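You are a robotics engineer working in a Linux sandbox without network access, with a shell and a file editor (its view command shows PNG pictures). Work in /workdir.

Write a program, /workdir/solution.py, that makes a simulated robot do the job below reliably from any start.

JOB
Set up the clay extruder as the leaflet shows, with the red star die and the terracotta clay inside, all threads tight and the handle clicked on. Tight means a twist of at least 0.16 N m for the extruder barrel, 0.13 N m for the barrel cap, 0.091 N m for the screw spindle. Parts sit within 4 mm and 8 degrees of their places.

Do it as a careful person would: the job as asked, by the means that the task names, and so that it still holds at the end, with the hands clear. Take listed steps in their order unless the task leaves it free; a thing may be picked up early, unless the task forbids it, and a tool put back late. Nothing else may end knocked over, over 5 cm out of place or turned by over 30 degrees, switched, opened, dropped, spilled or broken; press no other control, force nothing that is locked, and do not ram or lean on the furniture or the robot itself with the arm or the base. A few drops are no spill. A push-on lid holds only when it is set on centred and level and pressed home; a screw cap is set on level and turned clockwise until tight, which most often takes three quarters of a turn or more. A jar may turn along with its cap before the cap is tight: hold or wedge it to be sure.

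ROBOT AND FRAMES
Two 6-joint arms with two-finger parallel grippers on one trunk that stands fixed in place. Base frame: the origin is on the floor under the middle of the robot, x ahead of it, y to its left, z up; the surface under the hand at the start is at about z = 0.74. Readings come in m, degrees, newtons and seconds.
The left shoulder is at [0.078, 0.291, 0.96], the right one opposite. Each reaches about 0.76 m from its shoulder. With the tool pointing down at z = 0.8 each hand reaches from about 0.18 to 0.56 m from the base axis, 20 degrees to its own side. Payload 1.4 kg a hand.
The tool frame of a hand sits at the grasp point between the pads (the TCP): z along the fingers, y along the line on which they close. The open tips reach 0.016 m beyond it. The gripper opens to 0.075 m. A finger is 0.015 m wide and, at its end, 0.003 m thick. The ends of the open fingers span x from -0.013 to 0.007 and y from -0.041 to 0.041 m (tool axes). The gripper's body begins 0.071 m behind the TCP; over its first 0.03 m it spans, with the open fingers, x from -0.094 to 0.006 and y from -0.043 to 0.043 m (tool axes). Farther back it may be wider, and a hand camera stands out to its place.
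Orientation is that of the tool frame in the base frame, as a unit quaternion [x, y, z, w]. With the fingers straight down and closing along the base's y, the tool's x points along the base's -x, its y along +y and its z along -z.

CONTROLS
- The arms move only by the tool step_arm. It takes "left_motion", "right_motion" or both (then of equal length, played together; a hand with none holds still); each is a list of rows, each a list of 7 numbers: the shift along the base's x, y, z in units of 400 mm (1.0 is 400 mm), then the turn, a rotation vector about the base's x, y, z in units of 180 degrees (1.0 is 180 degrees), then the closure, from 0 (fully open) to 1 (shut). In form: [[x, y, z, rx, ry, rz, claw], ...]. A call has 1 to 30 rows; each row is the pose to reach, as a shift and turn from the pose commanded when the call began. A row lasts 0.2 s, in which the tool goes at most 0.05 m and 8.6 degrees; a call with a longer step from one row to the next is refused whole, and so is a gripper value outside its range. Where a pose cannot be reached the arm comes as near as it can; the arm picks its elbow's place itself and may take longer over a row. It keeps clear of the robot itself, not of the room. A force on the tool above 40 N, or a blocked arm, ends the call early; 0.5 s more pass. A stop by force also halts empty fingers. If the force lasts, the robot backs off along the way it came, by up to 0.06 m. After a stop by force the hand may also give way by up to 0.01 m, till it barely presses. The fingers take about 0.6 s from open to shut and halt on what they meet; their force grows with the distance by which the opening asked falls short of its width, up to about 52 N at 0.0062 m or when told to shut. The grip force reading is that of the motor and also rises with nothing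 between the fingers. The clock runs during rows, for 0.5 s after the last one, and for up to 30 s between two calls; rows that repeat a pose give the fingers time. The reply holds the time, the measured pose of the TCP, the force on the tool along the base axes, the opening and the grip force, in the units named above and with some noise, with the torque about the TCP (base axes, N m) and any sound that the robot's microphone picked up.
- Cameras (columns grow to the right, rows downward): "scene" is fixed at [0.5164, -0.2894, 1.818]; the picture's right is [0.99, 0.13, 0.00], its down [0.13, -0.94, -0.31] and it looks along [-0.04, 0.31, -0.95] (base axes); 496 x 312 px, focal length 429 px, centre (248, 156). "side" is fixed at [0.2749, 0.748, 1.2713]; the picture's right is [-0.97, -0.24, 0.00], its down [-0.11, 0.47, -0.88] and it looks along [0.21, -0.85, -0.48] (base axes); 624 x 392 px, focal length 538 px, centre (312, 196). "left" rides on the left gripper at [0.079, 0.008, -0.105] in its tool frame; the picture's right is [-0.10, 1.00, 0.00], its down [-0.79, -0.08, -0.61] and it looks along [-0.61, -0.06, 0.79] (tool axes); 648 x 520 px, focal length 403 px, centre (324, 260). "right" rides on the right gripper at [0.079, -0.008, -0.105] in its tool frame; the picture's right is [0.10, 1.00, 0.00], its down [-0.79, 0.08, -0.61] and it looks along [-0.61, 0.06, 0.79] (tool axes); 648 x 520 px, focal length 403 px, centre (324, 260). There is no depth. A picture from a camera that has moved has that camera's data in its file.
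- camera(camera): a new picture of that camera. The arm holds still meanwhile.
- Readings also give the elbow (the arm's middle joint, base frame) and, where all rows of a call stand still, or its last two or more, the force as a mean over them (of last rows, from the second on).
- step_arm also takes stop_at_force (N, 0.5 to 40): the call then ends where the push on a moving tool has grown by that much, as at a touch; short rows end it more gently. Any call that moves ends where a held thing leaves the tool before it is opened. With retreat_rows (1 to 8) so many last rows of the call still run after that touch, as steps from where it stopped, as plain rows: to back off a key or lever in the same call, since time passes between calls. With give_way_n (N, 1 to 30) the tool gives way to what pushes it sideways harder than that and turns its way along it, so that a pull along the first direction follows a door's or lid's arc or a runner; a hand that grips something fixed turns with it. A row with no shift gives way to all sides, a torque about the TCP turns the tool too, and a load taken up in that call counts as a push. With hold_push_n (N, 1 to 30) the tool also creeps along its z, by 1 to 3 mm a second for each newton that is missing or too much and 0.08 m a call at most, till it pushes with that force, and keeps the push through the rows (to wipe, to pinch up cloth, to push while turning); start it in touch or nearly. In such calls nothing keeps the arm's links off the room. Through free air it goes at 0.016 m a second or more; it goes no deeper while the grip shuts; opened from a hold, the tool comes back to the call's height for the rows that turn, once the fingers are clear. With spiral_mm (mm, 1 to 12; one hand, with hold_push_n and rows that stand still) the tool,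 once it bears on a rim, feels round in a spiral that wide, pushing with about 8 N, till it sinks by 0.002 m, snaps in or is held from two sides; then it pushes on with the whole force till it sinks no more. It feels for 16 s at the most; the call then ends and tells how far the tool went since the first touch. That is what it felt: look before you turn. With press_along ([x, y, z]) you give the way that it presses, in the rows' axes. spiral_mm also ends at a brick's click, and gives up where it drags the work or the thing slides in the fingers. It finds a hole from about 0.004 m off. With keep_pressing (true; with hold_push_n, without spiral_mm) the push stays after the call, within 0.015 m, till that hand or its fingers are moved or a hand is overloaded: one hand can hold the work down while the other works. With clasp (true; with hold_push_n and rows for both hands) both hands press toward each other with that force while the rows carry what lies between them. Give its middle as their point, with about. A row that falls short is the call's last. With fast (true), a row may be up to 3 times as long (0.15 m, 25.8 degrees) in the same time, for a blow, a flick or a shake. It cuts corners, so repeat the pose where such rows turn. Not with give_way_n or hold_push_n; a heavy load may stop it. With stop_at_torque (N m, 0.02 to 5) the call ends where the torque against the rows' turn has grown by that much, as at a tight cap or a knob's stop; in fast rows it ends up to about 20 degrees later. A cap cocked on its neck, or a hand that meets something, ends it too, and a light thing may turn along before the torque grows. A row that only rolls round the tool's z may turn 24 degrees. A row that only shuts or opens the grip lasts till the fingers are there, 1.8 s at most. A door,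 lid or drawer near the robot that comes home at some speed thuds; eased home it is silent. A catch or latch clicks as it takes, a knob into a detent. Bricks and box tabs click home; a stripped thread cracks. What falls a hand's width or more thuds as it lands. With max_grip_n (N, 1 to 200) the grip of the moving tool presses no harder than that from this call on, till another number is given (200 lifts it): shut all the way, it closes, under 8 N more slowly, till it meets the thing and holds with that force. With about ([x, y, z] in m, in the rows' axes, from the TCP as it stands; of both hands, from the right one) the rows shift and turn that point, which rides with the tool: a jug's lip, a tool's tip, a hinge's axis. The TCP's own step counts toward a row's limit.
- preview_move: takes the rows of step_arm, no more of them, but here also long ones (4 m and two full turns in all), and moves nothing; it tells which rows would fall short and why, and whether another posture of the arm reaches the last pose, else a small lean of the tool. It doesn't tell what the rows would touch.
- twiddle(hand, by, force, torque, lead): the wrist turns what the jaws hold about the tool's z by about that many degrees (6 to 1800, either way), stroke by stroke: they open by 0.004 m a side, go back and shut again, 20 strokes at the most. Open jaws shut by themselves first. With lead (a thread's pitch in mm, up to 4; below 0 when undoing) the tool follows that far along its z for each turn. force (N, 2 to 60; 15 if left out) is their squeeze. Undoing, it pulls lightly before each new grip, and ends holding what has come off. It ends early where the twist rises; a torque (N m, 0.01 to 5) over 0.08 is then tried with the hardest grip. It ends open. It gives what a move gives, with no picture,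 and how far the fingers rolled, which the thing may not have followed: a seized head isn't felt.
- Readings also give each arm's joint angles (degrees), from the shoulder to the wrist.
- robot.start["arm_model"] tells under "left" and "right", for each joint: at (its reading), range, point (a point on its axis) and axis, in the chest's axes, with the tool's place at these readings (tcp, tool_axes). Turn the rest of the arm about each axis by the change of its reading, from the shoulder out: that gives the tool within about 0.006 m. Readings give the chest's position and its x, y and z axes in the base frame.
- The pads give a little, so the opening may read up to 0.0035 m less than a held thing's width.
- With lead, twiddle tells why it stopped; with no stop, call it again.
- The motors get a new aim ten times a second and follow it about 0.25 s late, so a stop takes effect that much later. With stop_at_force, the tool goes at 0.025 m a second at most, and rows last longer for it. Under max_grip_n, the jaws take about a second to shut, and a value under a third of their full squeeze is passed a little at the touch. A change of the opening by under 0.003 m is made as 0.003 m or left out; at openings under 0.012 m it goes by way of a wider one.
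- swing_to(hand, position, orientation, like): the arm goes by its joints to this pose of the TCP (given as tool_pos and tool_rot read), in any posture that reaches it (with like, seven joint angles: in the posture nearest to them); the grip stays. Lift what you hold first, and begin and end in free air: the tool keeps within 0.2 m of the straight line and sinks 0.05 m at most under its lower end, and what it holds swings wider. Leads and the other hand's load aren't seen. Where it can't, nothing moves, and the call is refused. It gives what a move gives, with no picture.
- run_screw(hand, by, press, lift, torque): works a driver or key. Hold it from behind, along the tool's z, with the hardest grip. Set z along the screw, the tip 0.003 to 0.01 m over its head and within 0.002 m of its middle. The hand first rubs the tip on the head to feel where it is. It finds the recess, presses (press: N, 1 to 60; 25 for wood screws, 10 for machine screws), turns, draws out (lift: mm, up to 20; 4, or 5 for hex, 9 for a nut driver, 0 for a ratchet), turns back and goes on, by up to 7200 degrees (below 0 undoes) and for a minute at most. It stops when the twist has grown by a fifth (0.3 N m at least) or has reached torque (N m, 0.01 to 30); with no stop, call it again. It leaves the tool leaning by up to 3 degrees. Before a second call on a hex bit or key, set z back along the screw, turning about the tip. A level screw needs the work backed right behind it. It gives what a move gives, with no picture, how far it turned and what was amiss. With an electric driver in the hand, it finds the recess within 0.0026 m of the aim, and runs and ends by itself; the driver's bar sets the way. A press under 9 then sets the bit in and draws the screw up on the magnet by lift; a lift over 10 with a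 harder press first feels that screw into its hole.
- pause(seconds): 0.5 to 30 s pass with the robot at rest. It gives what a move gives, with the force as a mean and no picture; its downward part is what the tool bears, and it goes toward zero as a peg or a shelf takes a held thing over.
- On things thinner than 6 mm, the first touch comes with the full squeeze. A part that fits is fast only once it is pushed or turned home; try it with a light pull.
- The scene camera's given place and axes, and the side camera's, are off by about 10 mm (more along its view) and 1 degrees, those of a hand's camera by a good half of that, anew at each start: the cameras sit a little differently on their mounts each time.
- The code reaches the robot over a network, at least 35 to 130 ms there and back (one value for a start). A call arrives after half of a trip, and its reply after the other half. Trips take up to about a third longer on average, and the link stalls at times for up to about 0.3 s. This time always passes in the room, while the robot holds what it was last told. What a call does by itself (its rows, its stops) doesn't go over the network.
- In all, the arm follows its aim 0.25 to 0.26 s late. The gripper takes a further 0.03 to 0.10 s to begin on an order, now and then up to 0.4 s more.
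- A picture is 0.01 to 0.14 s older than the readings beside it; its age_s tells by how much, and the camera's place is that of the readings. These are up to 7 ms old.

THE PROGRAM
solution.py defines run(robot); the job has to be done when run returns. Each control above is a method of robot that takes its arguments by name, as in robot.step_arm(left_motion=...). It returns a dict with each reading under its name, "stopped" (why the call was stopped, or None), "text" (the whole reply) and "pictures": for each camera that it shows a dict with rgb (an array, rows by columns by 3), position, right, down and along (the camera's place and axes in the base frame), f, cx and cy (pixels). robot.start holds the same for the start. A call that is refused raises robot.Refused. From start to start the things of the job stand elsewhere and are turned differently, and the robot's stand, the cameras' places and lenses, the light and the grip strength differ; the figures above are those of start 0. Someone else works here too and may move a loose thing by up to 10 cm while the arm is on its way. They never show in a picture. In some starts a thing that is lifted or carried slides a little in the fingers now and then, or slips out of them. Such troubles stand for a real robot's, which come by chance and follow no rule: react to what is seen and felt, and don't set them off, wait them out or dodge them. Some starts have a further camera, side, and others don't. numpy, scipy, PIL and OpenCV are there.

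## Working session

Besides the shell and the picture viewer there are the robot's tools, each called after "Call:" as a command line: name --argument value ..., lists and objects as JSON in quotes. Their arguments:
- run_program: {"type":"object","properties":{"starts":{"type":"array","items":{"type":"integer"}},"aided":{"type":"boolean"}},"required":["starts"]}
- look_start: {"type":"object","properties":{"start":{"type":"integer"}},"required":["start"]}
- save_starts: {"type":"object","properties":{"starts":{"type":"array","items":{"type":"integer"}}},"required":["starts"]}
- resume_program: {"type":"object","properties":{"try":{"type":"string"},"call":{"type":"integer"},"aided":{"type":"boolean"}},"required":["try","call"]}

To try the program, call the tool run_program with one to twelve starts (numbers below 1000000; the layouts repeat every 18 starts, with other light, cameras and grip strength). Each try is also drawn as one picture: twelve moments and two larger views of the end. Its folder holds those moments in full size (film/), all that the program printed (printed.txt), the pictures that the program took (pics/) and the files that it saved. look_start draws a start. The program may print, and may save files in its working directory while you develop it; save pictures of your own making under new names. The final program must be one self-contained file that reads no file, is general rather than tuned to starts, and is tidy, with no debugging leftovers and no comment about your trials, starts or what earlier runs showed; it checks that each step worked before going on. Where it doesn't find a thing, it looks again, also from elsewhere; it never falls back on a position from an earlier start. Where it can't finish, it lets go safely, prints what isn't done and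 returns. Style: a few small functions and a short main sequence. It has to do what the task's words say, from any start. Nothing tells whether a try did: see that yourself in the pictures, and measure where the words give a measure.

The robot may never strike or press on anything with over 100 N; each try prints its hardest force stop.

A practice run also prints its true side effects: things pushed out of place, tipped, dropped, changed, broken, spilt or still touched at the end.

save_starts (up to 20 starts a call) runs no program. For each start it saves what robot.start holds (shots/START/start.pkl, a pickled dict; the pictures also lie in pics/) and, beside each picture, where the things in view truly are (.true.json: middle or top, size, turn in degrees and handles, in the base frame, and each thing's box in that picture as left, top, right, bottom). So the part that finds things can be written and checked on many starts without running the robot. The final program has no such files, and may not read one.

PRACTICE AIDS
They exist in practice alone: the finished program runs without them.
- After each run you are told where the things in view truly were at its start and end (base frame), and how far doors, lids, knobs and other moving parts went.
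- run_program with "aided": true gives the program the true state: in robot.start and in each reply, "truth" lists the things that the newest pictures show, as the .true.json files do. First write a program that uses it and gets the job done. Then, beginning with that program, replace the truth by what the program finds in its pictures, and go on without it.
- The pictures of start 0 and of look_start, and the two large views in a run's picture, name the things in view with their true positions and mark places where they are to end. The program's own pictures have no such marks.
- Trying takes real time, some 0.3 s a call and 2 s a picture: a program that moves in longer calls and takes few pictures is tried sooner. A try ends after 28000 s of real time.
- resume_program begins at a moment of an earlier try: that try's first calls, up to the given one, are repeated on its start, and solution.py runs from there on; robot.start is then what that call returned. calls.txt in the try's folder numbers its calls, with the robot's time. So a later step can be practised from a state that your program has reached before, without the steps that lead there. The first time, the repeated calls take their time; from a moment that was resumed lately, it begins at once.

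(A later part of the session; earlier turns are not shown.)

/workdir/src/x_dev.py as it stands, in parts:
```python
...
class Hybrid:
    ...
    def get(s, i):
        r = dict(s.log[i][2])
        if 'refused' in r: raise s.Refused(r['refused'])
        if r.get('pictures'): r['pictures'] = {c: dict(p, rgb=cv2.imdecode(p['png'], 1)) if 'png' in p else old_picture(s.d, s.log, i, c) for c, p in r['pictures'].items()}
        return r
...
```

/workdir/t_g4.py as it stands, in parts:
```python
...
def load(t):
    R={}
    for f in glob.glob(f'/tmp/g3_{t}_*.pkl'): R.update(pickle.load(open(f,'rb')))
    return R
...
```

```bash
cd /workdir; ls runs | tail -40; cat /tmp/collect.out; cat lg.sh; grep -n "spindle" runs/030_start130*/lines.txt | head -60
```

```text
025_start7
025_start8
025_start9
026_start12
026_start13
026_start14
026_start15
026_start16
026_start17
027_start108
027_start109
027_start110
027_start111
027_start112
027_start113
028_start114
028_start115
028_start116
028_start117
028_start118
028_start119
028_start120
028_start121
028_start122
028_start123
028_start124
028_start125
029_start114
030_start126
030_start127
030_start128
030_start129
030_start130
030_start131
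030_start132
030_start133
030_start134
030_start136
030_start139
030_start142
#!/bin/bash
# lg.sh run [from-call] : log without the joint chatter
d=$(ls -d /workdir/runs/$1* | tail -1)
awk -v n=${2:-0} '{k=$1; gsub(/[\[\]]/,"",k); if (k ~ /^[0-9]+$/) c=k+0; if (c>=n) print}' $d/lines.txt | grep -v -E "${3:- missed |clutter|stand view}" | sed -E 's/np\.float64//g; s/  +/ /g; s/\[ /[/g' | cut -c1-${W:-230}
91:[58] confirm spindle 0.59 0.57 [617. -56. 752.]
92:[58] confirm spindle 0.57 0.57 [615. -54. 753.]
93:[58] confirm spindle 0.57 0.54 [614. -53. 753.]
94:[58] confirm spindle 0.09 0.16 [ 473. -133.  753.]
95:[58] confirm spindle 0.1 0.15 [ 454. -113.  754.]
96:[58] confirm spindle 0.1 0.2 [476. -97. 754.]
97:[58] confirm spindle 0.14 0.22 [ 515. -224.  753.]
98:[58] confirm spindle 0.11 0.24 [ 518. -233.  754.]
99:[58] confirm spindle 0.11 0.33 [ 532. -216.  753.]
100:[58] confirm spindle 0.16 0.15 [ 504. -309.  753.]
101:[58] confirm spindle 0.16 0.19 [ 500. -313.  753.]
102:[58] confirm spindle 0.16 0.16 [ 510. -301.  753.]
103:[58] confirm spindle 0.16 0.28 [ 506. -303.  753.]
104:[58] confirm spindle 0.16 0.15 [ 501. -309.  753.]
105:[58] confirm spindle 0.16 0.16 [ 510. -308.  753.]
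106:[58] find spindle [(0.52, 651, -76), (0.17, 568, -201), (0.16, 503, -342), (0.15, 497, -352), (0.12, 502, -126)]
547:[285] confirm spindle 0.69 0.67 [619. -52. 753.]
548:[285] confirm spindle 0.67 0.59 [616. -54. 753.]
549:[285] confirm spindle 0.52 0.6 [614. -56. 753.]
550:[285] confirm spindle 0.11 0.2 [ 515. -234.  753.]
551:[285] confirm spindle 0.0 0.13 [ 559. -232.  753.]
552:[285] confirm spindle 0.13 0.21 [ 515. -239.  753.]
553:[285] confirm spindle 0.16 0.18 [ 503. -320.  753.]
554:[285] confirm spindle 0.15 0.32 [ 504. -317.  753.]
555:[285] confirm spindle 0.15 0.22 [ 510. -300.  753.]
556:[285] confirm spindle 0.17 0.32 [ 504. -305.  753.]
557:[285] confirm spindle 0.16 0.21 [ 506. -306.  753.]
558:[285] confirm spindle 0.16 0.22 [ 513. -316.  754.]
559:[285] confirm spindle 0.1 0.38 [ 459. -115.  753.]
560:[285] confirm spindle 0.14 0.19 [ 440. -114.  753.]
561:[285] confirm spindle 0.06 0.24 [ 445. -120.  753.]
562:[285] find spindle [(0.57, 653, -72), (0.19, 501, -344), (0.18, 497, -356), (0.17, 458, -154), (0.12, 518, -200)]
806:[405] PICK spindle right 0.08 -45 Hold(x=0, z=15, width=7.6, twist=50) 32 t 645.9
809:[408] confirm spindle 0.49 0.75 [612. -54. 751.]
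810:[408] confirm spindle 0.49 0.74 [612. -54. 751.]
811:[408]    TRUTH spindle [609. -45. 753.] -29.0 90 model [611.6 -53.9 751. ]
827:[416]   fit spindle [0.57, 0.74, 0.46, 0.39, 0.2, 0.72, 0.42, 0.27] [  3.7  -0.3 -11.7   1.6   9.9  -0.1]
828:[416]    TRUTH spindle [603. -56. 775.] -95.0 78 model [608.6 -64.8 772.4]
830:[418]   fit spindle [0.75, 0.69, 0.67, 0.36, 0.27, 0.7, 0.5, 0.18] [ 0.7  2.1 -4.1 -3.   1.9  0.3]
837:[424] confirm spindle 0.7 0.65 [365. -11. 753.]
838:[424] confirm spindle 0.75 0.72 [367.  -7. 751.]
839:[424]    TRUTH spindle [361.   1. 753.] -29.0 90 model [366.7  -7.  751.5]
840:[424] PICK spindle left 0.87 75 Hold(x=0, z=59, width=26, twist=20) 43 t 834.3
843:[427] confirm spindle 0.63 0.53 [365.  -6. 751.]
844:[427] confirm spindle 0.64 0.72 [365.  -6. 753.]
845:[427]    TRUTH spindle [361.   1. 753.] -29.0 90 model [365.1  -5.8 753.4]
859:[434]   fit spindle [0.69, 0.3, 0.49, 0.7, 0.66, 0.37, 0.51, 0.39] [ 0.2 -0.4  2.2 -0.1  0.  -0.4]
860:[434]    TRUTH spindle [361.   0. 795.] -28.0 90 model [365.1  -7.8 798.5]
861:[434] CHECKPOINT spindle_held 434 t 892.0
867:[438]    TRUTH spindle [ -4.5   0.  175.5] 79.0 2 stand [513.  50.] -90.0
871:[441]    TRUTH spindle [ -0.5   0.  173.5] 80.0 0 stand [513.  50.] -90.0
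882:[446]    TRUTH spindle [ -0.5   0.  160.5] 80.0 0 stand [513.  50.] -90.0
892:[453]    TRUTH spindle [ -0.5   0.  159.5] 10.0 0 stand [513.  50.] -90.0
944:[478]    TRUTH spindle [ -0.5   0.  156.5] -30.0 0 stand [513.  50.] -90.0
991:[500]    TRUTH spindle [  0.5   0.  152.5] -68.0 0 stand [513.  50.] -90.0
1038:[522]    TRUTH spindle [  0.5   0.  149.5] -108.0 0 stand [513.  50.] -90.0
1083:[545]    TRUTH spindle [  0.5   0.  148.5] 79.0 0 stand [513.  50.] -90.0
1084:[545] CHECKPOINT spindle 545 t 1145.1
```

```bash
cd /workdir; for d in runs/02[78]_* runs/030_*; do echo "$d: $(grep -c SETBACK $d/lines.txt) $(grep SETBACK $d/lines.txt | cut -c1-70 | tr '\n' ';' | cut -c1-330)"; done
```

```text
runs/027_start108: 10 [362] SETBACK there is no way to take the cap;[588] SETBACK there is no way to take the spindle;[741] SETBACK the handle is not in its place;[765] SETBACK the handle is not to be seen;[785] SETBACK the handle is not to be seen;[805] SETBACK the handle is not to be seen;[825] SETBACK the handle is not to be seen;[845] SETBACK the
runs/027_start109: 10 [95] SETBACK the left arm was stopped: stopped in row 5 (left hand): t;[99] SETBACK the barrel is not in the hand;[383] SETBACK the right arm was stopped: stopped in row 4 (right hand);[414] SETBACK the spindle is not where it was;[466] SETBACK the right arm was stopped: stopped in row 7 (right hand);[470] SETBACK the spindle is
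runs/027_start110: 1 [358] SETBACK there is no way to take the cap;
runs/027_start111: 10 [329] SETBACK there is no way to take the piston;[604] SETBACK the handle is not in its place;[628] SETBACK the handle is not to be seen;[648] SETBACK the handle is not to be seen;[668] SETBACK the handle is not to be seen;[688] SETBACK the handle is not to be seen;[708] SETBACK the handle is not to be seen;[728] SETBACK the han
runs/027_start112: 10 [117] SETBACK the barrel is not in the hand;[345] SETBACK there is no way to take the spindle;[369] SETBACK there is no way to take the spindle;[389] SETBACK there is no way to take the spindle;[409] SETBACK there is no way to take the spindle;[429] SETBACK there is no way to take the spindle;[449] SETBACK there is no way to tak
runs/027_start113: 2 [93] SETBACK the fingers missed the barrel;[133] SETBACK the left arm was stopped: out of reach;
runs/028_start114: 11 [109] SETBACK left hand out of reach, approached as far as the arm can;[114] SETBACK left hand out of reach, approached as far as the arm can;[119] SETBACK left hand out of reach, approached as far as the arm can;[121] SETBACK left hand out of reach, approached as far as the arm can;[123] SETBACK left hand out of reach, approach
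runs/028_start115: 8 [260] SETBACK the piston is not in its place;[284] SETBACK the piston is not to be seen;[304] SETBACK the piston is not to be seen;[324] SETBACK the piston is not to be seen;[344] SETBACK the piston is not to be seen;[364] SETBACK the piston is not to be seen;[384] SETBACK the piston is not to be seen;[404] SETBACK the piston is
runs/028_start116: 8 [244] SETBACK the piston is not in its place;[268] SETBACK the piston is not to be seen;[288] SETBACK the piston is not to be seen;[308] SETBACK the piston is not to be seen;[328] SETBACK the piston is not to be seen;[348] SETBACK the piston is not to be seen;[368] SETBACK the piston is not to be seen;[388] SETBACK the piston is
runs/028_start117: 1 [547] SETBACK the handle is not where it was;
runs/028_start118: 8 [262] SETBACK the piston is not in its place;[286] SETBACK the piston is not to be seen;[306] SETBACK the piston is not to be seen;[326] SETBACK the piston is not to be seen;[346] SETBACK the piston is not to be seen;[366] SETBACK the piston is not to be seen;[386] SETBACK the piston is not to be seen;[406] SETBACK the piston is
runs/028_start119: 0 
runs/028_start120: 8 [272] SETBACK the piston is not in its place;[296] SETBACK the piston is not to be seen;[316] SETBACK the piston is not to be seen;[336] SETBACK the piston is not to be seen;[356] SETBACK the piston is not to be seen;[376] SETBACK the piston is not to be seen;[396] SETBACK the piston is not to be seen;[416] SETBACK the piston is
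runs/028_start121: 9 [278] SETBACK the cap is not where it was;[469] SETBACK the spindle is not in its place;[495] SETBACK the spindle is not to be seen;[515] SETBACK there is no way to take the spindle;[535] SETBACK the spindle is not to be seen;[555] SETBACK there is no way to take the spindle;[575] SETBACK there is no way to take the spindle;[595
runs/028_start122: 2 [60] SETBACK the die is not where it was;[432] SETBACK the spindle is not where it was;
runs/028_start123: 0 
runs/028_start124: 11 [123] SETBACK left hand out of reach, approached as far as the arm can;[128] SETBACK left hand out of reach, approached as far as the arm can;[130] SETBACK the left arm cannot reach that far;[131] SETBACK the left arm cannot reach that far;[132] SETBACK the left arm cannot reach that far;[133] SETBACK the left arm cannot reach t
runs/028_start125: 9 [60] SETBACK the die is not where it was;[297] SETBACK the piston is not in its place;[321] SETBACK the piston is not to be seen;[341] SETBACK the piston is not to be seen;[361] SETBACK the piston is not to be seen;[381] SETBACK the piston is not to be seen;[401] SETBACK the piston is not to be seen;[421] SETBACK the piston is n
runs/030_start126: 8 [303] SETBACK stopped in row 6 (left hand): the held thing left the to;[381] SETBACK the cap does not go in;[384] SETBACK the left arm fell short;[468] SETBACK the cap does not go in;[557] SETBACK the cap does not go in;[642] SETBACK the cap does not go in;[725] SETBACK the cap does not go in;[803] SETBACK the cap does not go in
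runs/030_start127: 2 [408] SETBACK stopped in row 6 (right hand): the held thing left the t;[465] SETBACK stopped in row 6 (left hand): the held thing left the to;
runs/030_start128: 1 [60] SETBACK the die is not where it was;
runs/030_start129: 8 [252] SETBACK the piston is not where it was;[278] SETBACK there is no way to take the piston;[298] SETBACK there is no way to take the piston;[318] SETBACK there is no way to take the piston;[338] SETBACK there is no way to take the piston;[358] SETBACK there is no way to take the piston;[378] SETBACK there is no way to take th
runs/030_start130: 1 [262] SETBACK the cap is not where it was;
runs/030_start131: 0 
runs/030_start132: 1 [425] SETBACK the left arm fell short;
runs/030_start133: 3 [60] SETBACK the die is not where it was;[109] SETBACK there is no way to take the barrel;[133] SETBACK there is no way to take the barrel;
runs/030_start134: 2 [90] SETBACK the fingers missed the barrel;[426] SETBACK the spindle is not where it was;
runs/030_start136: 0 
runs/030_start139: 1 [275] SETBACK the cap is not where it was;
runs/030_start142: 1 [424] SETBACK the spindle is not where it was;
```

```bash
cd /workdir; W=220 ./lg.sh 030_start127 385 ' missed |clutter|stand view|confirm|settle' | head -90
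```

```text
[385] probe t 787.9 12.3 [1. -1.4 -1.8] gap 37.5 F [5.4, -6.5, 7.9] Mz 0.29 z 142.0 -132.0 0 stand [563. 50.] -90.0
[386] probe t 789.0 9.8 [1.1 -1.4 -1.8] gap 37.5 F [4.6, -5.3, 7.9] Mz 0.32 z 142.0 -134.0 0 stand [563. 50.] -90.0
[387] probe t 790.2 6.8 [1.1 -1.4 -1.7] gap 37.5 F [4.6, -5.8, 6.6] Mz 0.35 z 142.0 -137.0 0 stand [563. 50.] -90.0
[388] probe t 791.4 4.0 [1.1 -1.4 -1.6] gap 37.5 F [4.3, -5.5, 7.3] Mz 0.38 z 142.0 -140.0 0 stand [563. 50.] -90.0
[389] probe t 792.6 1.2 [0.9 -1.4 -1.4] gap 37.5 F [4.6, -5.6, 7.4] Mz 0.33 z 142.0 -142.0 0 stand [563. 50.] -90.0
[390] probe t 793.7 -2.0 [1. -1.2 -1.4] gap 37.5 F [1.3, -3.8, 6.4] Mz 0.46 z 142.0 -145.0 0 stand [563. 50.] -90.0
[390] stroke 0.48 0.15
[395] fit tower [3.72] [0. -2.3 -2.3]
[395] both [0.95 0.92 1. 0.91] part [0.2 -0.1 141.5 0.1 -0.1] tower [554.4 38.7 739.4]
[395] TRUTH cap [-0.5 0. 142. ] -145.0 0 stand [563. 50.] -90.0
[395] CHECKPOINT cap 395 t 798.4
[395] PICK spindle right 0.69 135 Hold(x=0, z=33, width=7.6, twist=50) 25 t 616.9
[398] TRUTH spindle [680. -121. 753.] -149.0 90 model [669.5 -136.2 751.9]
[398] pregrasp [-4.3 -4.2 -0.3 0. -0. -0.2]
[404] miss [-0.3 -0.6 1.4 -0.2 -0.1 -0.7]
[405] gap 6.5
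[407] fit spindle [0.74, 0.75, 0.71, 0.6, 0.35, 0.67, 0.38, 0.43] [0.3 -0.5 -0.4 -0.3 0.5 0.4]
[407] TRUTH spindle [671. -123. 771.] -38.0 92 model [661.3 -138.1 769.8]
[408] right STOPPED stopped in row 6 (right hand): the held thing left the tool; the commanded pose is now the measured one []
[408] SETBACK stopped in row 6 (right hand): the held thing left the tool; the commanded pose is now the measured one
[436] stand [(np.float32(0.75), array([553., 40.]), 0), (np.float32(0.72), array([557., 40.]), 0), (np.float32(0.27), array([779., 283.]), 0), (np.float32(0.2), array([776., 282.]), 6)]
[436] find handle [(0.79, 442, 29)]
[436] find spindle [(0.59, 538, -176), (0.32, 788, 350), (0.15, 539, -290), (0.14, 549, -232), (0.13, 534, -345)]
[436] CHECKPOINT survey436 436 t 872.8
[436] PICK spindle right 0.7 120 Hold(x=0, z=33, width=7.6, twist=50) 25 t 872.8
[438] TRUTH spindle [582. -149. 754.] -62.0 90 model [570.7 -163.5 753.4]
[438] pregrasp [-2.7 -5.5 1. 0. -0. 2.4]
[445] miss [-1.5 -0.8 -2.6 0.3 0.5 -1. ]
[446] gap 6.5
[448] fit spindle [0.65, 0.94] [-2.8 -2.5 0.9 -0.9 1.9 0.6]
[448] TRUTH spindle [581. -151. 797.] -62.0 90 model [566.7 -166.6 797.6]
[450] fit spindle [0.9] [-0.1 0.8 0.1 -0.9 0.5 -0.1]
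[453] laid [0.7 -1.4 -1.4 0. -0.4 -0.5] [1.0, -1.2, 6.7]
[456] TRUTH spindle [333. -30. 754.] -30.0 90 model [323.7 -36.1 754.6]
[456] PICK spindle left 0.92 60 Hold(x=0, z=59, width=26, twist=20) 43 t 862.9
[459] TRUTH spindle [333. -30. 754.] -30.0 90 model [324.7 -38.2 753.8]
[459] pregrasp [1.4 -2.3 -0.8 -0. 0. 0.6]
[463] miss [-1. 0.5 0.3 0.5 0.4 -0.2]
[464] gap 25.4
[465] left STOPPED stopped in row 6 (left hand): the held thing left the tool; the commanded pose is now the measured one []
[465] SETBACK stopped in row 6 (left hand): the held thing left the tool; the commanded pose is now the measured one
[493] stand [(np.float32(0.76), array([552., 40.]), 0), (np.float32(0.74), array([557., 39.]), 0), (np.float32(0.23), array([775., 287.]), 6), (np.float32(0.06), array([765., 342.]), 24)]
[493] find handle [(0.8, 443, 31)]
[493] find spindle [(0.58, 298, -66), (0.36, 827, -67), (0.18, 546, -240), (0.09, 284, -187), (0.05, 836, -67)]
[493] CHECKPOINT survey493 493 t 980.7
[493] PICK spindle left 0.92 55 Hold(x=0, z=59, width=26, twist=20) 43 t 969.4
[495] TRUTH spindle [328. -27. 754.] -30.0 90 model [318.3 -35.1 751.4]
[495] pregrasp [-0. -2.8 -1.8 0. -0. -0.6]
[501] miss [0.5 1. 1.3 -1. 0. 0. ]
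[502] gap 25.7
[504] fit spindle [0.6, 0.59, 0.21, 0.58, 0.65, 0.33, 0.58, 0.67] [-0.5 -1. 3.4 -2.6 1.6 0.3]
[504] TRUTH spindle [326. -24. 787.] -35.0 89 model [316.3 -32.7 788.2]
[504] CHECKPOINT spindle_held 504 t 1004.4
[505] post 33 [404. -147. 1110.]
[508] fit tower [3.41, 3.44, 3.37, 3.45, 2.93] [1.4 2.1 -0.1]
[508] both [0.75 0.82 1. 0.93] part [-9.5 0.6 170.4 2.3 -1.1] tower [555.8 40.8 739.3]
[508] TRUTH spindle [-9.5 -1. 169.5] -159.0 1 stand [563. 50.] -90.0
[511] fit spindle [0.75, 0.48, 0.26, 0.77, 0.71, 0.37, 0.62, 0.67] [-0.6 0.4 -0.6 0.3 0.5 -0. ]
[511] fit tower [3.32, 3.32, 3.37, 3.35, 3.34] [0.2 0.1 -0.3]
[511] both [0.72 0.78 1. 0.88] part [-5.7 -0.3 167.7 1.2 -0.5] tower [556.1 40.9 738.9]
[511] TRUTH spindle [-6.5 -1. 166.5] -159.0 2 stand [563. 50.] -90.0
[514] sunk [0.9 -1.2 160.1 0.2 0.1 8.7] [-4.3, 5.0, 0.5]
[515] landed [2.8 -0.6 160.9 -0.5 -0. 7.2] [5.8, -7.2, 2.9]
[517] fit tower [3.35, 3.22, 3.3, 3.34, 2.56] [0.3 -0.6 -1. ]
[517] both [0.79 0.72 0.96 0.9 ] part [1.2 0.3 162. 1.2 -0.1] tower [556.3 40.3 737.9]
[517] TRUTH spindle [-0.5 0. 160.5] -158.0 0 stand [563. 50.] -90.0
[518] first [-0. -0.8 161.8 -0. 0.5 -62.4] [-11.1, 2.1, 0.1] [0.02, -0.03, 0.16]
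[521] post 24 [384. -171. 1064.]
[524] fit tower [3.5] [-1.7 0.3 0. ]
[524] both [0.86 0.79 1. 0.87] part [0. 0. 160.9 -0.6 -0.6] tower [554.7 40.6 738. ]
[524] TRUTH spindle [-0.5 0. 159.5] 133.0 0 stand [563. 50.] -90.0
[526] back t 1056.8 22.1 [0.2 1.4 -0.4] gap 48.4 F [-1.3, 2.1, -1.7] Mz 0.01 z 159.5 133.0 0 stand [563. 50.] -90.0
[527] probe t 1058.8 18.0 [1.9 -1.3 -2.6] gap 25.4 F [4.3, -6.9, 10.4] Mz 0.16 z 159.5 128.0 0 stand [563. 50.] -90.0
[528] probe t 1061.2 -29.3 [1.8 -0.3 -1.5] gap 25.4 F [-0.3, -1.3, 7.4] Mz 0.13 z 159.5 80.0 0 stand [563. 50.] -90.0
[529] probe t 1063.6 -77.4 [1.2 2. -1.9] gap 25.4 F [-12.0, 2.1, 4.8] Mz 0.13 z 158.5 32.0 0 stand [563. 50.] -90.0
[529] stroke 0 0.14
[533] back t 1073.1 21.2 [0.9 0.9 -0.2] gap 48.4 F [-1.8, 1.4, -1.2] Mz 0.03 z 158.5 32.0 0 stand [563. 50.] -90.0
[534] probe t 1075.3 17.7 [1.2 -1.2 -2.6] gap 25.4 F [3.9, -6.3, 10.1] Mz 0.13 z 158.5 30.0 0 stand [563. 50.] -90.0
[535] probe t 1077.8 -29.7 [1.5 -0.2 -1.2] gap 25.4 F [0.9, -0.8, 9.4] Mz 0.13 z 158.5 -18.0 0 stand [563. 50.] -90.0
[536] probe t 1080.2 -77.8 [1.3 2. -1.9] gap 25.4 F [-12.9, 3.2, 4.9] Mz 0.1 z 157.5 -65.0 0 stand [563. 50.] -90.0
[536] stroke 0 0.13
[539] back t 1088.1 21.8 [0.9 0.6 2.4] gap 48.4 F [0.3, 0.2, 1.4] Mz 0.0 z 157.5 -65.0 0 stand [563. 50.] -90.0
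[540] probe t 1090.3 18.1 [2.3 -1.1 -0.3] gap 25.7 F [2.6, -5.2, 10.1] Mz 0.14 z 157.5 -69.0 0 stand [563. 50.] -90.0
[541] probe t 1092.8 -29.5 [2.1 -0.7 1. ] gap 25.7 F [0.8, -1.9, 10.0] Mz 0.15 z 157.5 -117.0 0 stand [563. 50.] -90.0
[542] probe t 1095.2 -77.6 [1.6 0.9 0.5] gap 25.7 F [-12.7, 2.3, 6.3] Mz 0.1 z 156.5 -165.0 0 stand [563. 50.] -90.0
[542] stroke 0 0.13
[544] back t 1101.6 21.9 [0.3 -0.1 1.4] gap 47.7 F [-2.2, 3.3, -0.9] Mz -0.04 z 157.5 -165.0 0 stand [563. 50.] -90.0
[545] probe t 1103.7 18.1 [1.9 -1.2 -1.2] gap 25.7 F [2.2, -5.2, 11.0] Mz 0.12 z 156.5 -169.0 0 stand [563. 50.] -90.0
[546] probe t 1106.1 -29.7 [2.1 -0.4 0. ] gap 25.4 F [-0.7, -0.8, 8.8] Mz 0.14 z 156.5 143.0 0 stand [563. 50.] -90.0
[547] probe t 1108.6 -77.6 [1.5 1.4 -0.5] gap 25.4 F [-13.7, 2.4, 5.4] Mz 0.11 z 156.5 94.0 0 stand [563. 50.] -90.0
```

```bash
cd /workdir; grep -h "held thing left" runs/0[23]*/lines.txt runs/0[23]*/printed.txt | sort | uniq -c | sort -rn | head -20; grep -l "held thing left" runs/0*/lines.txt; cat runs/030_start127/printed.txt; ls runs/030_start127 | head -40
```

```text
      2 Setback: stopped in row 6 (left hand): the held thing left the tool; the commanded pose is now the measured one
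      1 [95] left STOPPED stopped in row 5 (left hand): the held thing left the tool; the commanded pose is now the measured one []
      1 [95] SETBACK the left arm was stopped: stopped in row 5 (left hand): the held thing left the tool; the commanded pose is now the measured one
      1 [466] right STOPPED stopped in row 7 (right hand): the held thing left the tool; the commanded pose is now the measured one []
      1 [466] SETBACK the right arm was stopped: stopped in row 7 (right hand): the held thing left the tool; the commanded pose is now the measured one
      1 [465] left STOPPED stopped in row 6 (left hand): the held thing left the tool; the commanded pose is now the measured one []
      1 [465] SETBACK stopped in row 6 (left hand): the held thing left the tool; the commanded pose is now the measured one
      1 [408] right STOPPED stopped in row 6 (right hand): the held thing left the tool; the commanded pose is now the measured one []
      1 [408] SETBACK stopped in row 6 (right hand): the held thing left the tool; the commanded pose is now the measured one
      1 [303] left STOPPED stopped in row 6 (left hand): the held thing left the tool; the commanded pose is now the measured one []
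      1 [303] SETBACK stopped in row 6 (left hand): the held thing left the tool; the commanded pose is now the measured one
      1 Setback: the right arm was stopped: stopped in row 7 (right hand): the held thing left the tool; the commanded pose is now the measured one
      1 Setback: the left arm was stopped: stopped in row 5 (left hand): the held thing left the tool; the commanded pose is now the measured one
      1 Setback: stopped in row 6 (right hand): the held thing left the tool; the commanded pose is now the measured one
runs/027_start109/lines.txt
runs/030_start126/lines.txt
runs/030_start127/lines.txt
Setback: stopped in row 6 (right hand): the held thing left the tool; the commanded pose is now the measured one
Setback: stopped in row 6 (left hand): the held thing left the tool; the commanded pose is now the measured one
The extruder is set up.
calls.txt
ck_barrel.pkl
ck_barrel_held.pkl
ck_cap.pkl
ck_cap_held.pkl
ck_clay.pkl
ck_clay_held.pkl
ck_die.pkl
ck_die_held.pkl
ck_handle.pkl
ck_handle_held.pkl
ck_piston.pkl
ck_piston_held.pkl
ck_spindle.pkl
ck_spindle_held.pkl
ck_survey436.pkl
ck_survey493.pkl
ck_survey58.pkl
film
film.png
lines.txt
log.pkl
pics
printed.txt
solution.py
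```

```bash
cd /workdir; cat > t_mv.py <<'E'
import pickle,glob,numpy as np
for d in sorted(glob.glob('runs/02[5-9]_*')+glob.glob('runs/03*')):
    try: L=pickle.load(open(d+'/log.pkl','rb'))
    except Exception: continue
    last={}; grip={}
    for i,(n,k,r) in enumerate(L):
        for t in r.get('truth') or []:
            c=np.array(t['centre'])*1000
            if t['name'] in last:
                c0,i0,t0=last[t['name']]
                near=any(np.linalg.norm(np.array(L[j][2].get(s+'_tool_pos',[9,9,9]))*1000-c0)<32 for j in range(i0,i+1) for s in('left','right'))
                if np.linalg.norm(c-c0)>15 and not near and c0[2]<775 and c[2]<775:
                    rr=min(np.hypot(c[0]-60,c[1]-300),np.hypot(c[0]-60,c[1]+300)); r0=min(np.hypot(c0[0]-60,c0[1]-300),np.hypot(c0[0]-60,c0[1]+300))
                    print(d[5:],i0,i,t['name'],c0.round(),c.round(),round(np.linalg.norm(c-c0)),'r',round(r0),round(rr),'yaw',t0['yaw'],t['yaw'],t['tilt'])
            last[t['name']]=(c,i,t)
E
OMP_NUM_THREADS=1 python3 t_mv.py; cat /tmp/collect.out
```

```text
027_start109 466 467 screw spindle [347. -33. 751.] [355.  -5. 754.] 29 r 392 417 yaw 71.0 -102.0 90
027_start109 493 494 screw spindle [355.  -2. 754.] [299.  14. 754.] 58 r 419 373 yaw -102.0 58.0 90
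028_start117 545 546 tee handle [387. -87. 752.] [445. -94. 752.] 58 r 390 437 yaw 127.0 125.0 0
028_start121 276 277 barrel cap [374. -27. 751.] [442. -62. 751.] 76 r 416 450 yaw -177.0 176.0 0
028_start122 58 59 star die [371. 181. 746.] [434. 209. 746.] 69 r 333 385 yaw -100.0 -107.0 0
028_start124 125 126 terracotta clay roll [548. 186. 765.] [588. 202. 750.] 46 r 501 537 yaw -104.0 -65.0 90
028_start124 125 126 extruder stand [509.  53. 773.] [523. 131. 773.] 79 r 512 493 yaw -87.0 -110.0 0
028_start125 58 59 star die [393. 163. 746.] [306. 155. 746.] 87 r 360 286 yaw -112.0 -110.0 0
030_start126 283 284 barrel cap [ 613. -207.  774.] [356. -76. 770.] 288 r 561 371 yaw -59.0 -41.0 2
030_start127 407 408 screw spindle [ 671. -123.  771.] [ 582. -149.  754.] 94 r 636 543 yaw -38.0 -62.0 90
030_start128 58 59 star die [484. 381. 746.] [400. 425. 746.] 95 r 432 362 yaw 152.0 174.0 0
030_start129 250 251 brass piston [668. -69. 751.] [716. -18. 751.] 70 r 650 714 yaw -170.0 -168.0 0
030_start130 260 261 barrel cap [ 373. -211.  751.] [ 312. -181.  751.] 68 r 325 279 yaw 73.0 75.0 0
030_start130 416 417 spindle block [543. -82. 755.] [497. -99. 755.] 49 r 530 481 yaw -93.0 -76.0 0
030_start133 58 59 star die [506. 229. 746.] [572. 221. 746.] 66 r 452 518 yaw 148.0 141.0 0
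030_start139 273 274 barrel cap [376. -28. 751.] [333. -98. 751.] 82 r 417 340 yaw -179.0 -179.0 0
030_start142 422 423 screw spindle [376.  37. 753.] [406.  19. 754.] 35 r 411 446 yaw -30.0 151.0 90
```

```bash
cd /workdir; cat t_lay.py; OMP_NUM_THREADS=1 python3 - <<'E'
import pickle,glob,numpy as np,json
N=['star die','extruder barrel','terracotta clay roll','brass piston','barrel cap','screw spindle','tee handle']
for s in range(18):
    T={}
    for f in glob.glob(f'shots/{s}/**/*.true.json',recursive=True):
        j=json.load(open(f)); 
        for t in (j if isinstance(j,list) else j.get('things',[])): T[t['name']]=t
    out=[]
    for n in N:
        if n in T:
            c=np.array(T[n].get('centre',T[n].get('middle')))*1000
            out.append(f"({c[0]:.0f},{c[1]:.0f}) {min(np.hypot(c[0]-60,c[1]-300),np.hypot(c[0]-60,c[1]+300)):.0f}")
    print(s,' | '.join(out))
E
```

```text
import json
N=['extruder stand','star die','extruder barrel','terracotta clay roll','brass piston','barrel cap','screw spindle','tee handle']
for s in range(18):
    T={t['name']:t for t in json.load(open(f'shots/{s}/pics/000_scene.true.json'))['things']}
    print(s,' | '.join((f"{T[n]['centre'][0]*1000:.0f},{T[n]['centre'][1]*1000:.0f}"+(f"/{T[n].get('yaw_deg',T[n].get('yaw',0)):.0f}" if n in (N[2],N[6],N[7]) else '')) if n in T else '-' for n in N))
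0 (417,231) 364 | (594,253) 536 | (620,171) 575 | (517,-140) 484 | (617,-208) 565 | (430,-179) 389 | (375,129) 358
1 (502,-171) 460 | (481,344) 423 | (679,133) 641 | (582,215) 529 | (516,-96) 500 | (680,-121) 645 | (450,37) 470
2 (484,381) 432 | (629,367) 573 | (382,273) 323 | (721,172) 673 | (679,-62) 663 | (447,151) 415 | (447,38) 467
3 (448,16) 481 | (366,218) 317 | (639,371) 583 | (668,-69) 650 | (593,-54) 587 | (544,302) 484 | (395,-67) 408
4 (400,62) 415 | (555,219) 502 | (634,176) 587 | (469,174) 428 | (373,-211) 325 | (609,-45) 605 | (497,-151) 462
5 (582,206) 530 | (414,429) 377 | (345,219) 296 | (400,113) 388 | (373,-5) 430 | (337,98) 343 | (635,-3) 647
6 (412,103) 403 | (476,205) 427 | (619,-51) 612 | (664,12) 669 | (345,164) 316 | (569,246) 512 | (440,-108) 426
7 (506,229) 452 | (307,204) 265 | (693,74) 672 | (418,-65) 428 | (491,-119) 467 | (681,159) 637 | (658,-81) 637
8 (629,277) 569 | (286,316) 227 | (346,474) 335 | (476,454) 444 | (448,73) 450 | (588,167) 544 | (615,101) 590
9 (456,-44) 472 | (633,314) 573 | (459,288) 399 | (540,-111) 516 | (438,68) 444 | (687,167) 641 | (387,-87) 390
10 (484,40) 497 | (600,449) 560 | (658,133) 621 | (288,4) 374 | (654,-4) 664 | (333,104) 336 | (403,-116) 389
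11 (355,317) 295 | (595,278) 535 | (559,391) 507 | (383,-7) 436 | (478,40) 492 | (375,184) 336 | (494,-176) 451
12 (568,277) 509 | (616,379) 562 | (341,234) 289 | (417,134) 394 | (425,25) 457 | (639,141) 600 | (603,-76) 587
13 (365,55) 391 | (368,225) 317 | (602,138) 566 | (440,257) 382 | (606,-95) 583 | (488,-52) 495 | (701,127) 664
14 (371,181) 333 | (606,425) 560 | (559,253) 501 | (653,-34) 650 | (336,75) 356 | (464,-177) 422 | (417,82) 418
15 (544,413) 497 | (358,285) 298 | (604,492) 577 | (610,170) 565 | (403,88) 403 | (375,380) 325 | (669,-73) 650
16 (347,157) 321 | (460,372) 406 | (548,186) 501 | (620,-165) 576 | (686,-133) 648 | (359,-2) 422 | (293,-118) 296
17 (393,163) 360 | (623,299) 563 | (325,252) 269 | (390,-22) 431 | (340,108) 340 | (662,97) 635 | (441,-144) 412
```

```bash
cd /workdir; cat > t_ms.py <<'E'
import pickle,glob,re,numpy as np
R=[]
for d in sorted(glob.glob('runs/030_*')):
    L=pickle.load(open(d+'/log.pkl','rb'))
    for l in open(d+'/lines.txt'):
        m=re.match(r'\[(\d+)\] (left|right) missed \[(.*?)\] run \[(.*?)\]',l)
        if not m: continue
        i=int(m[1]); s=m[2]; ms=np.array(m[3].split(),float); run=np.array(m[4].split(),float)
        n,k,r=L[i]
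        if n!='step_arm' or r.get('stopped'): continue
        rows=np.array(k[s+'_motion'])
        free=len(rows)>1 and abs(rows[-1,:6]-rows[-2,:6]).max()>1e-6
        p=np.array(r[s+'_tool_pos'])*1000; rr=np.hypot(p[0]-60,p[1]-(300 if s=='left' else -300))
        R.append((free,rr,p[2],*ms,*run,int(d[-3:]),i))
R=np.array(R); np.set_printoptions(precision=2,suppress=True,linewidth=200)
F=R[R[:,0]>0]
for j in (0,1,2,3):
  for sg in (1,-1):
    out=[]
    for lo,hi in ((150,300),(300,400),(400,500),(500,580),(580,750)):
        S=F[(F[:,1]>lo)&(F[:,1]<=hi)&(F[:,9+j]*sg>1)]
        out.append(f"{S[:,3+j].mean():5.2f}±{S[:,3+j].std():.2f} ({len(S):3d})" if len(S) else '-')
    print(j,sg,' | '.join(out))
S=F[(F[:,1]>560)&(F[:,10]<-1)]
for x in S[np.argsort(x:=S[:,4])][:25]: print(x[1:].round(1))
E
OMP_NUM_THREADS=1 python3 t_ms.py
```

```text
0 1 -0.10±0.24 (122) | -0.01±0.22 (195) | -0.03±0.24 (351) | -0.02±0.41 (178) | -0.16±0.31 ( 18)
0 -1  0.03±0.24 (290) | -0.03±0.20 (162) |  0.08±0.21 (133) |  0.07±0.23 ( 64) |  0.27±0.18 ( 10)
1 1 -0.22±0.33 (139) | -0.02±0.33 (233) |  0.00±0.34 (478) |  0.03±0.42 (312) |  0.16±0.51 ( 73)
1 -1  0.24±0.41 (318) |  0.08±0.37 (227) | -0.02±0.53 (228) | -0.36±0.59 ( 76) | -0.71±0.57 ( 23)
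2 1  0.01±0.38 (247) | -0.00±0.34 (120) |  0.01±0.41 (212) | -0.05±0.49 (115) | -0.03±0.58 ( 36)
2 -1  0.05±0.40 (193) | -0.01±0.50 (267) | -0.03±0.47 (473) | -0.04±0.71 (274) | -0.38±0.78 ( 51)
3 1 -0.10±0.36 (284) |  0.06±0.33 (193) |  0.08±0.45 (453) |  0.02±0.43 (220) |  0.18±0.71 ( 31)
3 -1  0.05±0.30 (186) | -0.05±0.43 (279) | -0.06±0.51 (296) | -0.12±0.57 (209) |  0.03±0.55 ( 79)
[609.1 785.1   0.   -2.    0.2   0.2   0.    0.1   0.2  -4.3  -2.2   7.    0.8   0.  130.  415. ]
[627.6 778.8  -0.   -1.6  -1.1   0.4   0.    0.1  -0.2  -4.   -2.2   6.4  -0.7  -0.4 127.  406. ]
[657.  806.4   0.   -1.3   0.9  -0.2  -0.1  -0.    0.1  -4.5  -1.5   6.3   0.4  -0.2 128.  298. ]
[571.7 803.8  -0.   -1.2   0.8  -0.2  -0.1  -0.1   0.2  -3.4  -4.    7.9   0.2  -1.  142.  229. ]
[659.  803.7  -0.   -1.2   0.   -1.   -0.2   0.2  -0.1  -2.8  -4.7   7.6  -0.4  -0.5 132.  251. ]
[573.1 792.2   0.1  -1.2  -0.3   0.1   0.2   0.2   0.2  -4.   -2.5   6.8   0.7   0.6 128.  117. ]
[577.7 796.2   0.   -1.    0.1   0.2  -0.2   0.   -0.1  -4.   -2.5   6.8   0.2   1.3 139.  263. ]
[655.2 828.9   0.   -1.   -0.1   0.1  -0.   -0.1   0.   -3.9  -2.5   6.2  -0.    0.1 132.  220. ]
[584.3 805.8   0.   -1.   -0.6   0.4  -0.1  -0.    0.   -3.3  -4.4   8.1   0.   -0.1 134.  579. ]
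[667.6 801.5   0.2  -0.9   0.9  -0.8   0.    0.2   0.1  -3.9  -2.4   6.6   0.   -0.2 128.  269. ]
[565.8 797.8  -0.1  -0.9   0.5  -0.8  -0.    0.1  -0.   -4.1  -2.6   6.9   0.1   0.7 136.   97. ]
[631.7 822.    0.1  -0.9   0.5   0.3   0.1  -0.   -0.   -4.9  -1.4   6.7   0.   -0.3 133.  582. ]
[658.4 800.6   0.1  -0.9  -0.6   0.6   0.   -0.    0.2  -4.3  -1.6   5.9   0.3  -1.2 136.  278. ]
[661.7 812.2  -0.1  -0.8  -0.3   0.6  -0.1  -0.2  -0.1  -4.   -2.1   6.6  -0.2   0.2 139.  571. ]
[643.5 804.    0.   -0.8  -0.1   0.4   0.1  -0.2   0.   -4.6  -0.8   5.2   0.    0.3 131.  499. ]
[617.2 820.4  -0.1  -0.7   0.4  -0.2   0.1   0.2  -0.1  -4.8  -1.5   6.4  -0.1   0.2 136.  217. ]
[643.6 794.1  -0.1  -0.7   0.3  -0.1  -0.2   0.   -0.2  -3.8  -2.6   6.4  -0.9  -1.1 142.  282. ]
[611.6 790.7   0.   -0.6  -0.2  -0.5  -0.1   0.1   0.   -5.   -1.2   6.   -0.1  -0.1 133.  441. ]
[560.6 795.6   0.   -0.6   0.4  -0.4   0.1   0.1  -0.2  -4.3  -2.5   7.   -0.7   0.  126.  282. ]
[626.6 841.7   0.1  -0.6   0.    0.6  -0.1  -0.    0.   -9.    7.7   3.    0.    0.  129.  254. ]
[627.1 809.2   0.   -0.5  -0.4  -0.1   0.2  -0.   -0.   -5.1  -0.9   6.2   0.2   1.2 126.  248. ]
[671.7 816.3  -0.   -0.5  -0.6   0.4  -0.1   0.   -0.   -3.7  -2.7   6.5   0.1   0.1 133.  268. ]
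[623.6 808.6   0.   -0.5   0.9  -1.6   0.   -0.1  -0.   -3.2  -4.    8.6   0.4   1.5 130.  557. ]
[563.6 830.    0.   -0.4  -0.9   0.2  -0.   -0.1   0.   -2.7  -5.1   8.2  -0.1  -0.2 139.  205. ]
[564.9 811.9   0.1  -0.4  -0.1   0.1   0.    0.1  -0.   -4.2  -2.5   6.7   0.2  -0.1 132.  555. ]
```

```bash
cd /workdir; W=220 ./lg.sh 030_start133 85 ' missed |clutter|stand view|confirm|settle' | head -60;  W=220 ./lg.sh 030_start134 80 'clutter|stand view|confirm' | head -40
```

```text
[85] TRUTH die [572. 221. 746.] 141.0 0 model [583.5 209.8 746.8]
[85] pregrasp [1.2 2.1 0.7 0. 0. 0.2]
[88] miss [-0.9 0.8 -1.2 0.1 0.3 0.3]
[89] gap 24.2
[91] fit die [1.0] [-0.9 0.3 -6. 1.2 2.7 -0. ]
[91] TRUTH die [575. 221. 783.] 135.0 2 model [585.8 209.9 784.1]
[91] CHECKPOINT die_held 91 t 163.1
[92] post 66 [429. -50. 1038.]
[95] fit die [1.0] [1.1 0.2 -0.1 0.5 -0.5 -0. ]
[95] fit tower [3.61, 3.61, 3.59, 2.9, 3.59] [1.1 0.8 1.2]
[95] both [1. 1. 0.77 0.87] part [-1.6 -1. 82.1 -0.5 -0.3] tower [519.6 88.2 741.2]
[95] TRUTH die [-0.5 -1. 81.5] 120.0 2 stand [512. 100.] -90.0
[98] fit die [1.0] [-0.8 0.2 -0.1 0.3 0.3 -0.1]
[98] fit tower [3.57, 3.57, 3.58, 2.97, 2.69] [-0.2 -0.3 0. ]
[98] both [1. 1. 0.76 0.82] part [-0.8 0.2 73.7 -0.2 -0.6] tower [519.4 87.9 741.2]
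[98] TRUTH die [-0.5 0. 73.5] 120.0 1 stand [512. 100.] -90.0
[100] sunk [-1. 0.7 61.4 0.5 -0.9 -24.8] [-6.5, 2.4, 1.6]
[101] landed [-0.7 0.9 61.9 0.2 -0.3 -25. ] [7.6, -4.6, 2.2]
[103] fit tower [2.58, 2.58, 2.61, 2.6, 2.57] [-0.3 -0. 0.1]
[103] both [0.96 0.07 0.78 0.81] part [-0.7 0.3 61.8 -0.5 0.2] tower [519.1 87.8 741.4]
[103] TRUTH die [-0.5 0. 62.5] 120.0 0 stand [513. 100.] -90.0
[106] post 67 [429. -50. 1039.]
[109] fit tower [3.52, 3.55] [-0.7 -1.7 -0.1]
[109] both [0.97 1. 0.81 0.8 ] part [-0.6 0.2 61.8 -0.2 0. ] tower [518.4 86.2 741.3]
[109] TRUTH die [-0.5 0. 61.5] 120.0 0 stand [513. 100.] -90.0
[109] CHECKPOINT die 109 t 192.8
[109] SETBACK there is no way to take the barrel
[133] stand [(np.float32(0.77), array([521., 86.]), 0), (np.float32(0.62), array([522., 86.]), 0), (np.float32(0.21), array([281., 217.]), -60), (np.float32(0.15), array([805., -166.]), -12)]
[133] find barrel [(0.4, 754, 139), (0.36, 261, 178), (0.29, 746, 145), (0.28, 497, -129), (0.12, 510, -251)]
[133] find handle [(0.78, 664, -99), (0.23, 440, -58)]
[133] find cap [(0.82, 496, -132), (0.2, 262, 172), (0.14, 686, 153)]
[133] find spindle [(0.57, 725, 125), (0.54, 726, 125), (0.3, 279, 163), (0.17, 504, -241), (0.12, 505, -219)]
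[133] find clay [(0.75, 699, 53)]
[133] find piston [(0.8, 422, -75)]
[133] CHECKPOINT survey133 133 t 233.1
[133] SETBACK there is no way to take the barrel
[153] stand [(np.float32(0.77), array([518., 91.]), 0), (np.float32(0.76), array([521., 89.]), 0), (np.float32(0.15), array([284., 218.]), -60), (np.float32(0.03), array([804., -186.]), -6)]
[153] find barrel [(0.65, 271, 179), (0.43, 714, -97), (0.27, 569, -111), (0.27, 759, 134), (0.12, 516, -233)]
[153] find handle [(0.67, 666, -98), (0.2, 434, -92)]
[153] find cap [(0.8, 496, -131)]
[153] find spindle [(0.47, 724, 128), (0.26, 515, -174), (0.24, 516, -180), (0.19, 501, -243), (0.18, 502, -232)]
[153] find clay [(0.75, 703, 57)]
[153] find piston [(0.79, 423, -75)]
[153] CHECKPOINT survey153 153 t 273.8
[153] PICK barrel left 0.95 60 Hold(x=0, z=56, width=30, twist=35) 47 t 262.8
[155] TRUTH barrel [307. 204. 759.] 22.0 95 model [315.9 195.8 760.1]
[155] pregrasp [0.9 0.1 0.7 0. -0. 0.2]
[158] miss [0.8 -0.6 1.1 -0.3 -0.4 -0.4]
[159] gap 29.3
[161] fit barrel [0.79, 0.42, 0.71, 0.78, 0.75, 0.4, 0.75, 0.24] [-0.1 0.3 0.1 -0.3 0.6 -0.2]
[161] TRUTH barrel [307. 203. 796.] 0.0 95 model [315.6 195.1 797. ]
[161] CHECKPOINT barrel_held 161 t 296.4
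[162] post 46 [387. -115. 1044.]
[165] fit tower [3.52] [-0.1 1.7 0.5]
[165] both [0.84 0.96 0.91 0.85] part [-5.5 -2.7 82.5 2. -0. ] tower [518.3 87.9 741.8]
[165] TRUTH barrel [-4.5 -3. 82.5] -168.0 2 stand [513. 100.] -90.0
[168] fit tower [3.54, 3.54, 3.6] [0.3 0.4 -0.3]
[168] both [0.79 0.96 1. 0.86] part [-4.1 -0.5 71.4 1.1 -0.2] tower [518.6 88.2 741.5]
[168] TRUTH barrel [-3.5 -1. 71.5] -168.0 1 stand [513. 100.] -90.0
[170] sunk [-1.1 0.2 62.4 0.8 -0. 10.2] [-3.0, 1.5, 3.6]
[80] left missed [0.05 0.02 0.16 -0.07 0.03 0.04] run [0.1 -9. -1.6 9. 0. 0.1]
[81] left missed [-0.06 -0.11 -0.07 -0.14 0.21 -0.17] run [-0.5 2.4 -2.9 3.5 -0.9 0.3]
[81] post 39 [444. 119. 940.]
[82] right missed [-0.14 0.98 -1.41 0.84 -0.04 -0.33] run [-0.2 1.4 -2.4 1.1 0. 0.1]
[84] fit tower [3.74] [-0.1 0.5 0.4]
[84] both [1. 1. 0.89 0.86] part [0.5 -0. 61.9 -0.2 -0.1] tower [453.4 303.1 739.7]
[84] TRUTH die [0.5 0. 61.5] -144.0 0 stand [463. 300.] -90.0
[84] CHECKPOINT die 84 t 146.2
[84] PICK barrel left 0.97 -105 Hold(x=0, z=56, width=30, twist=35) 47 t 144.1
[85] right missed [-0.11 0.12 -0.11 -0.62 0.04 -0.21] run [-9. -9. 9. 9. 9. 9.]
[86] left missed [0.03 -0.19 -0.23 0.05 0.2 0.13] run [-9. 7.6 6.8 -9. -7. 9. ]
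[87] TRUTH barrel [286. 316. 759.] -114.0 95 model [276.6 319.1 758.5]
[87] pregrasp [1.7 2.3 -0.5 0. -0. -0. ]
[88] left missed [-0.14 0.09 -0.32 0.47 -0.28 -0.07] run [-0.3 6.2 1.2 -7.8 0.2 -0.3]
[88] settle [0.45 -0.16 -0.6 -0.17 0.06 0.03] 0.78
[89] left missed [0.08 -0.41 0.28 -0.19 -0.03 0.14] run [-0.1 3. 0.3 -3. -0.3 -0.1]
[89] settle [0.17 -0.41 0.45 0.04 -0.15 0.02] 0.65
[89] miss [-0.1 0.4 -0.8 -0.1 0.3 -0.1]
[90] left missed [0.02 0.04 0.08 -0.43 0.68 0.01] run [0. 0. 0. 0. 0. 0.]
[90] gap 34.7
[90] SETBACK the fingers missed the barrel
[91] left missed [-0.01 -0. 0.03 -0.09 -0.22 -0.02] run [0. 0. 0. 0. 0. 0.]
[92] left missed [-0.14 -0.25 0.58 -0.22 -0. 0.07] run [-0.8 -9. -3.7 9. 0.1 -0.8]
[93] left missed [0.06 0.51 -0.11 -0.07 0.11 -0.38] run [-4.3 -9. -9. 9. 8.5 -9. ]
[94] left missed [0.05 0.05 0.1 0.41 0.31 0.14] run [6.5 0.7 0.4 -0.2 -0.2 4.2]
[96] left missed [0.32 0.05 0.46 -0.18 -0.02 -0.02] run [0.9 -4.8 -4.7 -3.8 -1.6 1.1]
[98] left missed [0.11 0.1 0.05 -0.24 -0.17 0.1 ] run [1.2 -4. -2.3 -7.3 -1.4 1.4]
[100] left missed [-0.43 0.01 -0.49 -0.11 0.01 -0.1 ] run [9. 9. -9. 9. 1.5 9. ]
[102] left missed [-0.03 0.02 0.37 0.1 0.05 0.11] run [-1.9 -5.9 -2.4 -5.4 5.1 -1.9]
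[104] left missed [-0.05 -0.28 0.41 -0.21 -0.09 -0.14] run [-1.6 -5.4 0.5 -8. 4.2 -2.8]
[106] left missed [0.04 -0.18 -0.03 -0.33 -0.18 -0.18] run [-9. -8.2 9. 9. -7.4 -9. ]
[107] right missed [0.01 -1.17 0.4 -0.21 0.49 0.08] run [9. 4.4 -3.3 0.6 -1.3 9. ]
[109] right missed [-0.18 0.16 0.44 0. -0.03 -0.13] run [-1.2 -6.3 -3.7 -4.7 3.3 -1.3]
[111] right missed [0.12 0.06 0.16 -0.47 -0. 0.07] run [-1.4 -4.3 -1.7 -7.3 2.1 -2.1]
[113] right missed [0.35 -0.47 -0.17 0.03 0.04 0.02] run [-9. 5.4 9. 9. -3.5 -9. ]
[113] stand [(np.float32(0.74), array([453., 303.]), 0), (np.float32(0.72), array([455., 301.]), 0), (np.float32(0.26), array([241., 338.]), 60), (np.float32(0.19), array([761., 109.]), 0)]
[113] find barrel [(0.63, 292, 362), (0.23, 449, 71), (0.22, 519, 143), (0.03, 604, -68)]
[113] find handle [(0.79, 608, 102), (0.17, 486, 464)]
[113] find cap [(0.77, 443, 71), (0.16, 615, 177), (0.09, 424, 545)]
[113] find spindle [(0.63, 545, 166), (0.24, 457, 18), (0.14, 448, -42), (0.1, 449, -37)]
```

```bash
cd /workdir; cat t_pic.py; grep -n "find barrel" runs/030_start133/lines.txt; python3 - <<'E'
import pickle
L=pickle.load(open('runs/030_start133/log.pkl','rb'))
print([(i,list(r['pictures'])) for i,(n,k,r) in enumerate(L[:62]) if r.get('pictures')])
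E
python3 t_pic.py 030_start133 2 4 6 8 10 12
```

```text
"""t_pic.py run call... : montage of the pictures at these calls"""
exec(open('dev.py').read())
ims=[]
for a in sys.argv[1:]:
    if not a.isdigit(): d,log=load(a); continue
    p=picture(d,log,int(a)); ims.append(cv2.resize(p["rgb"][::-1,::-1],(486,390),interpolation=cv2.INTER_AREA))
mont(ims,'o.png',3)
72:[58] find barrel [(0.69, 271, 178), (0.31, 476, -121), (0.17, 587, 152), (0.09, 519, -238), (0.09, 518, -294)]
149:[83] find barrel [(0.37, 753, 139), (0.36, 262, 178), (0.29, 751, 126), (0.25, 493, -128), (0.11, 509, -338)]
274:[133] find barrel [(0.4, 754, 139), (0.36, 261, 178), (0.29, 746, 145), (0.28, 497, -129), (0.12, 510, -251)]
341:[153] find barrel [(0.65, 271, 179), (0.43, 714, -97), (0.27, 569, -111), (0.27, 759, 134), (0.12, 516, -233)]
[(0, ['scene', 'right', 'left', 'side']), (4, ['left']), (6, ['left']), (8, ['left']), (10, ['left']), (12, ['left']), (14, ['left']), (16, ['left']), (18, ['left']), (20, ['left']), (22, ['left']), (24, ['left']), (26, ['left']), (28, ['left']), (30, ['left']), (32, ['left']), (35, ['right']), (37, ['right']), (39, ['right']), (41, ['right']), (43, ['right']), (45, ['right']), (47, ['right']), (49, ['right']), (51, ['right']), (53, ['right']), (55, ['right']), (57, ['right']), (60, ['left'])]Traceback (most recent call last):
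  File "/workdir/t_pic.py", line 6, in <module>
    p=picture(d,log,int(a)); ims.append(cv2.resize(p["rgb"][::-1,::-1],(486,390),interpolation=cv2.INTER_AREA))
  File "<string>", line 24, in picture
IndexError: list index out of range
```

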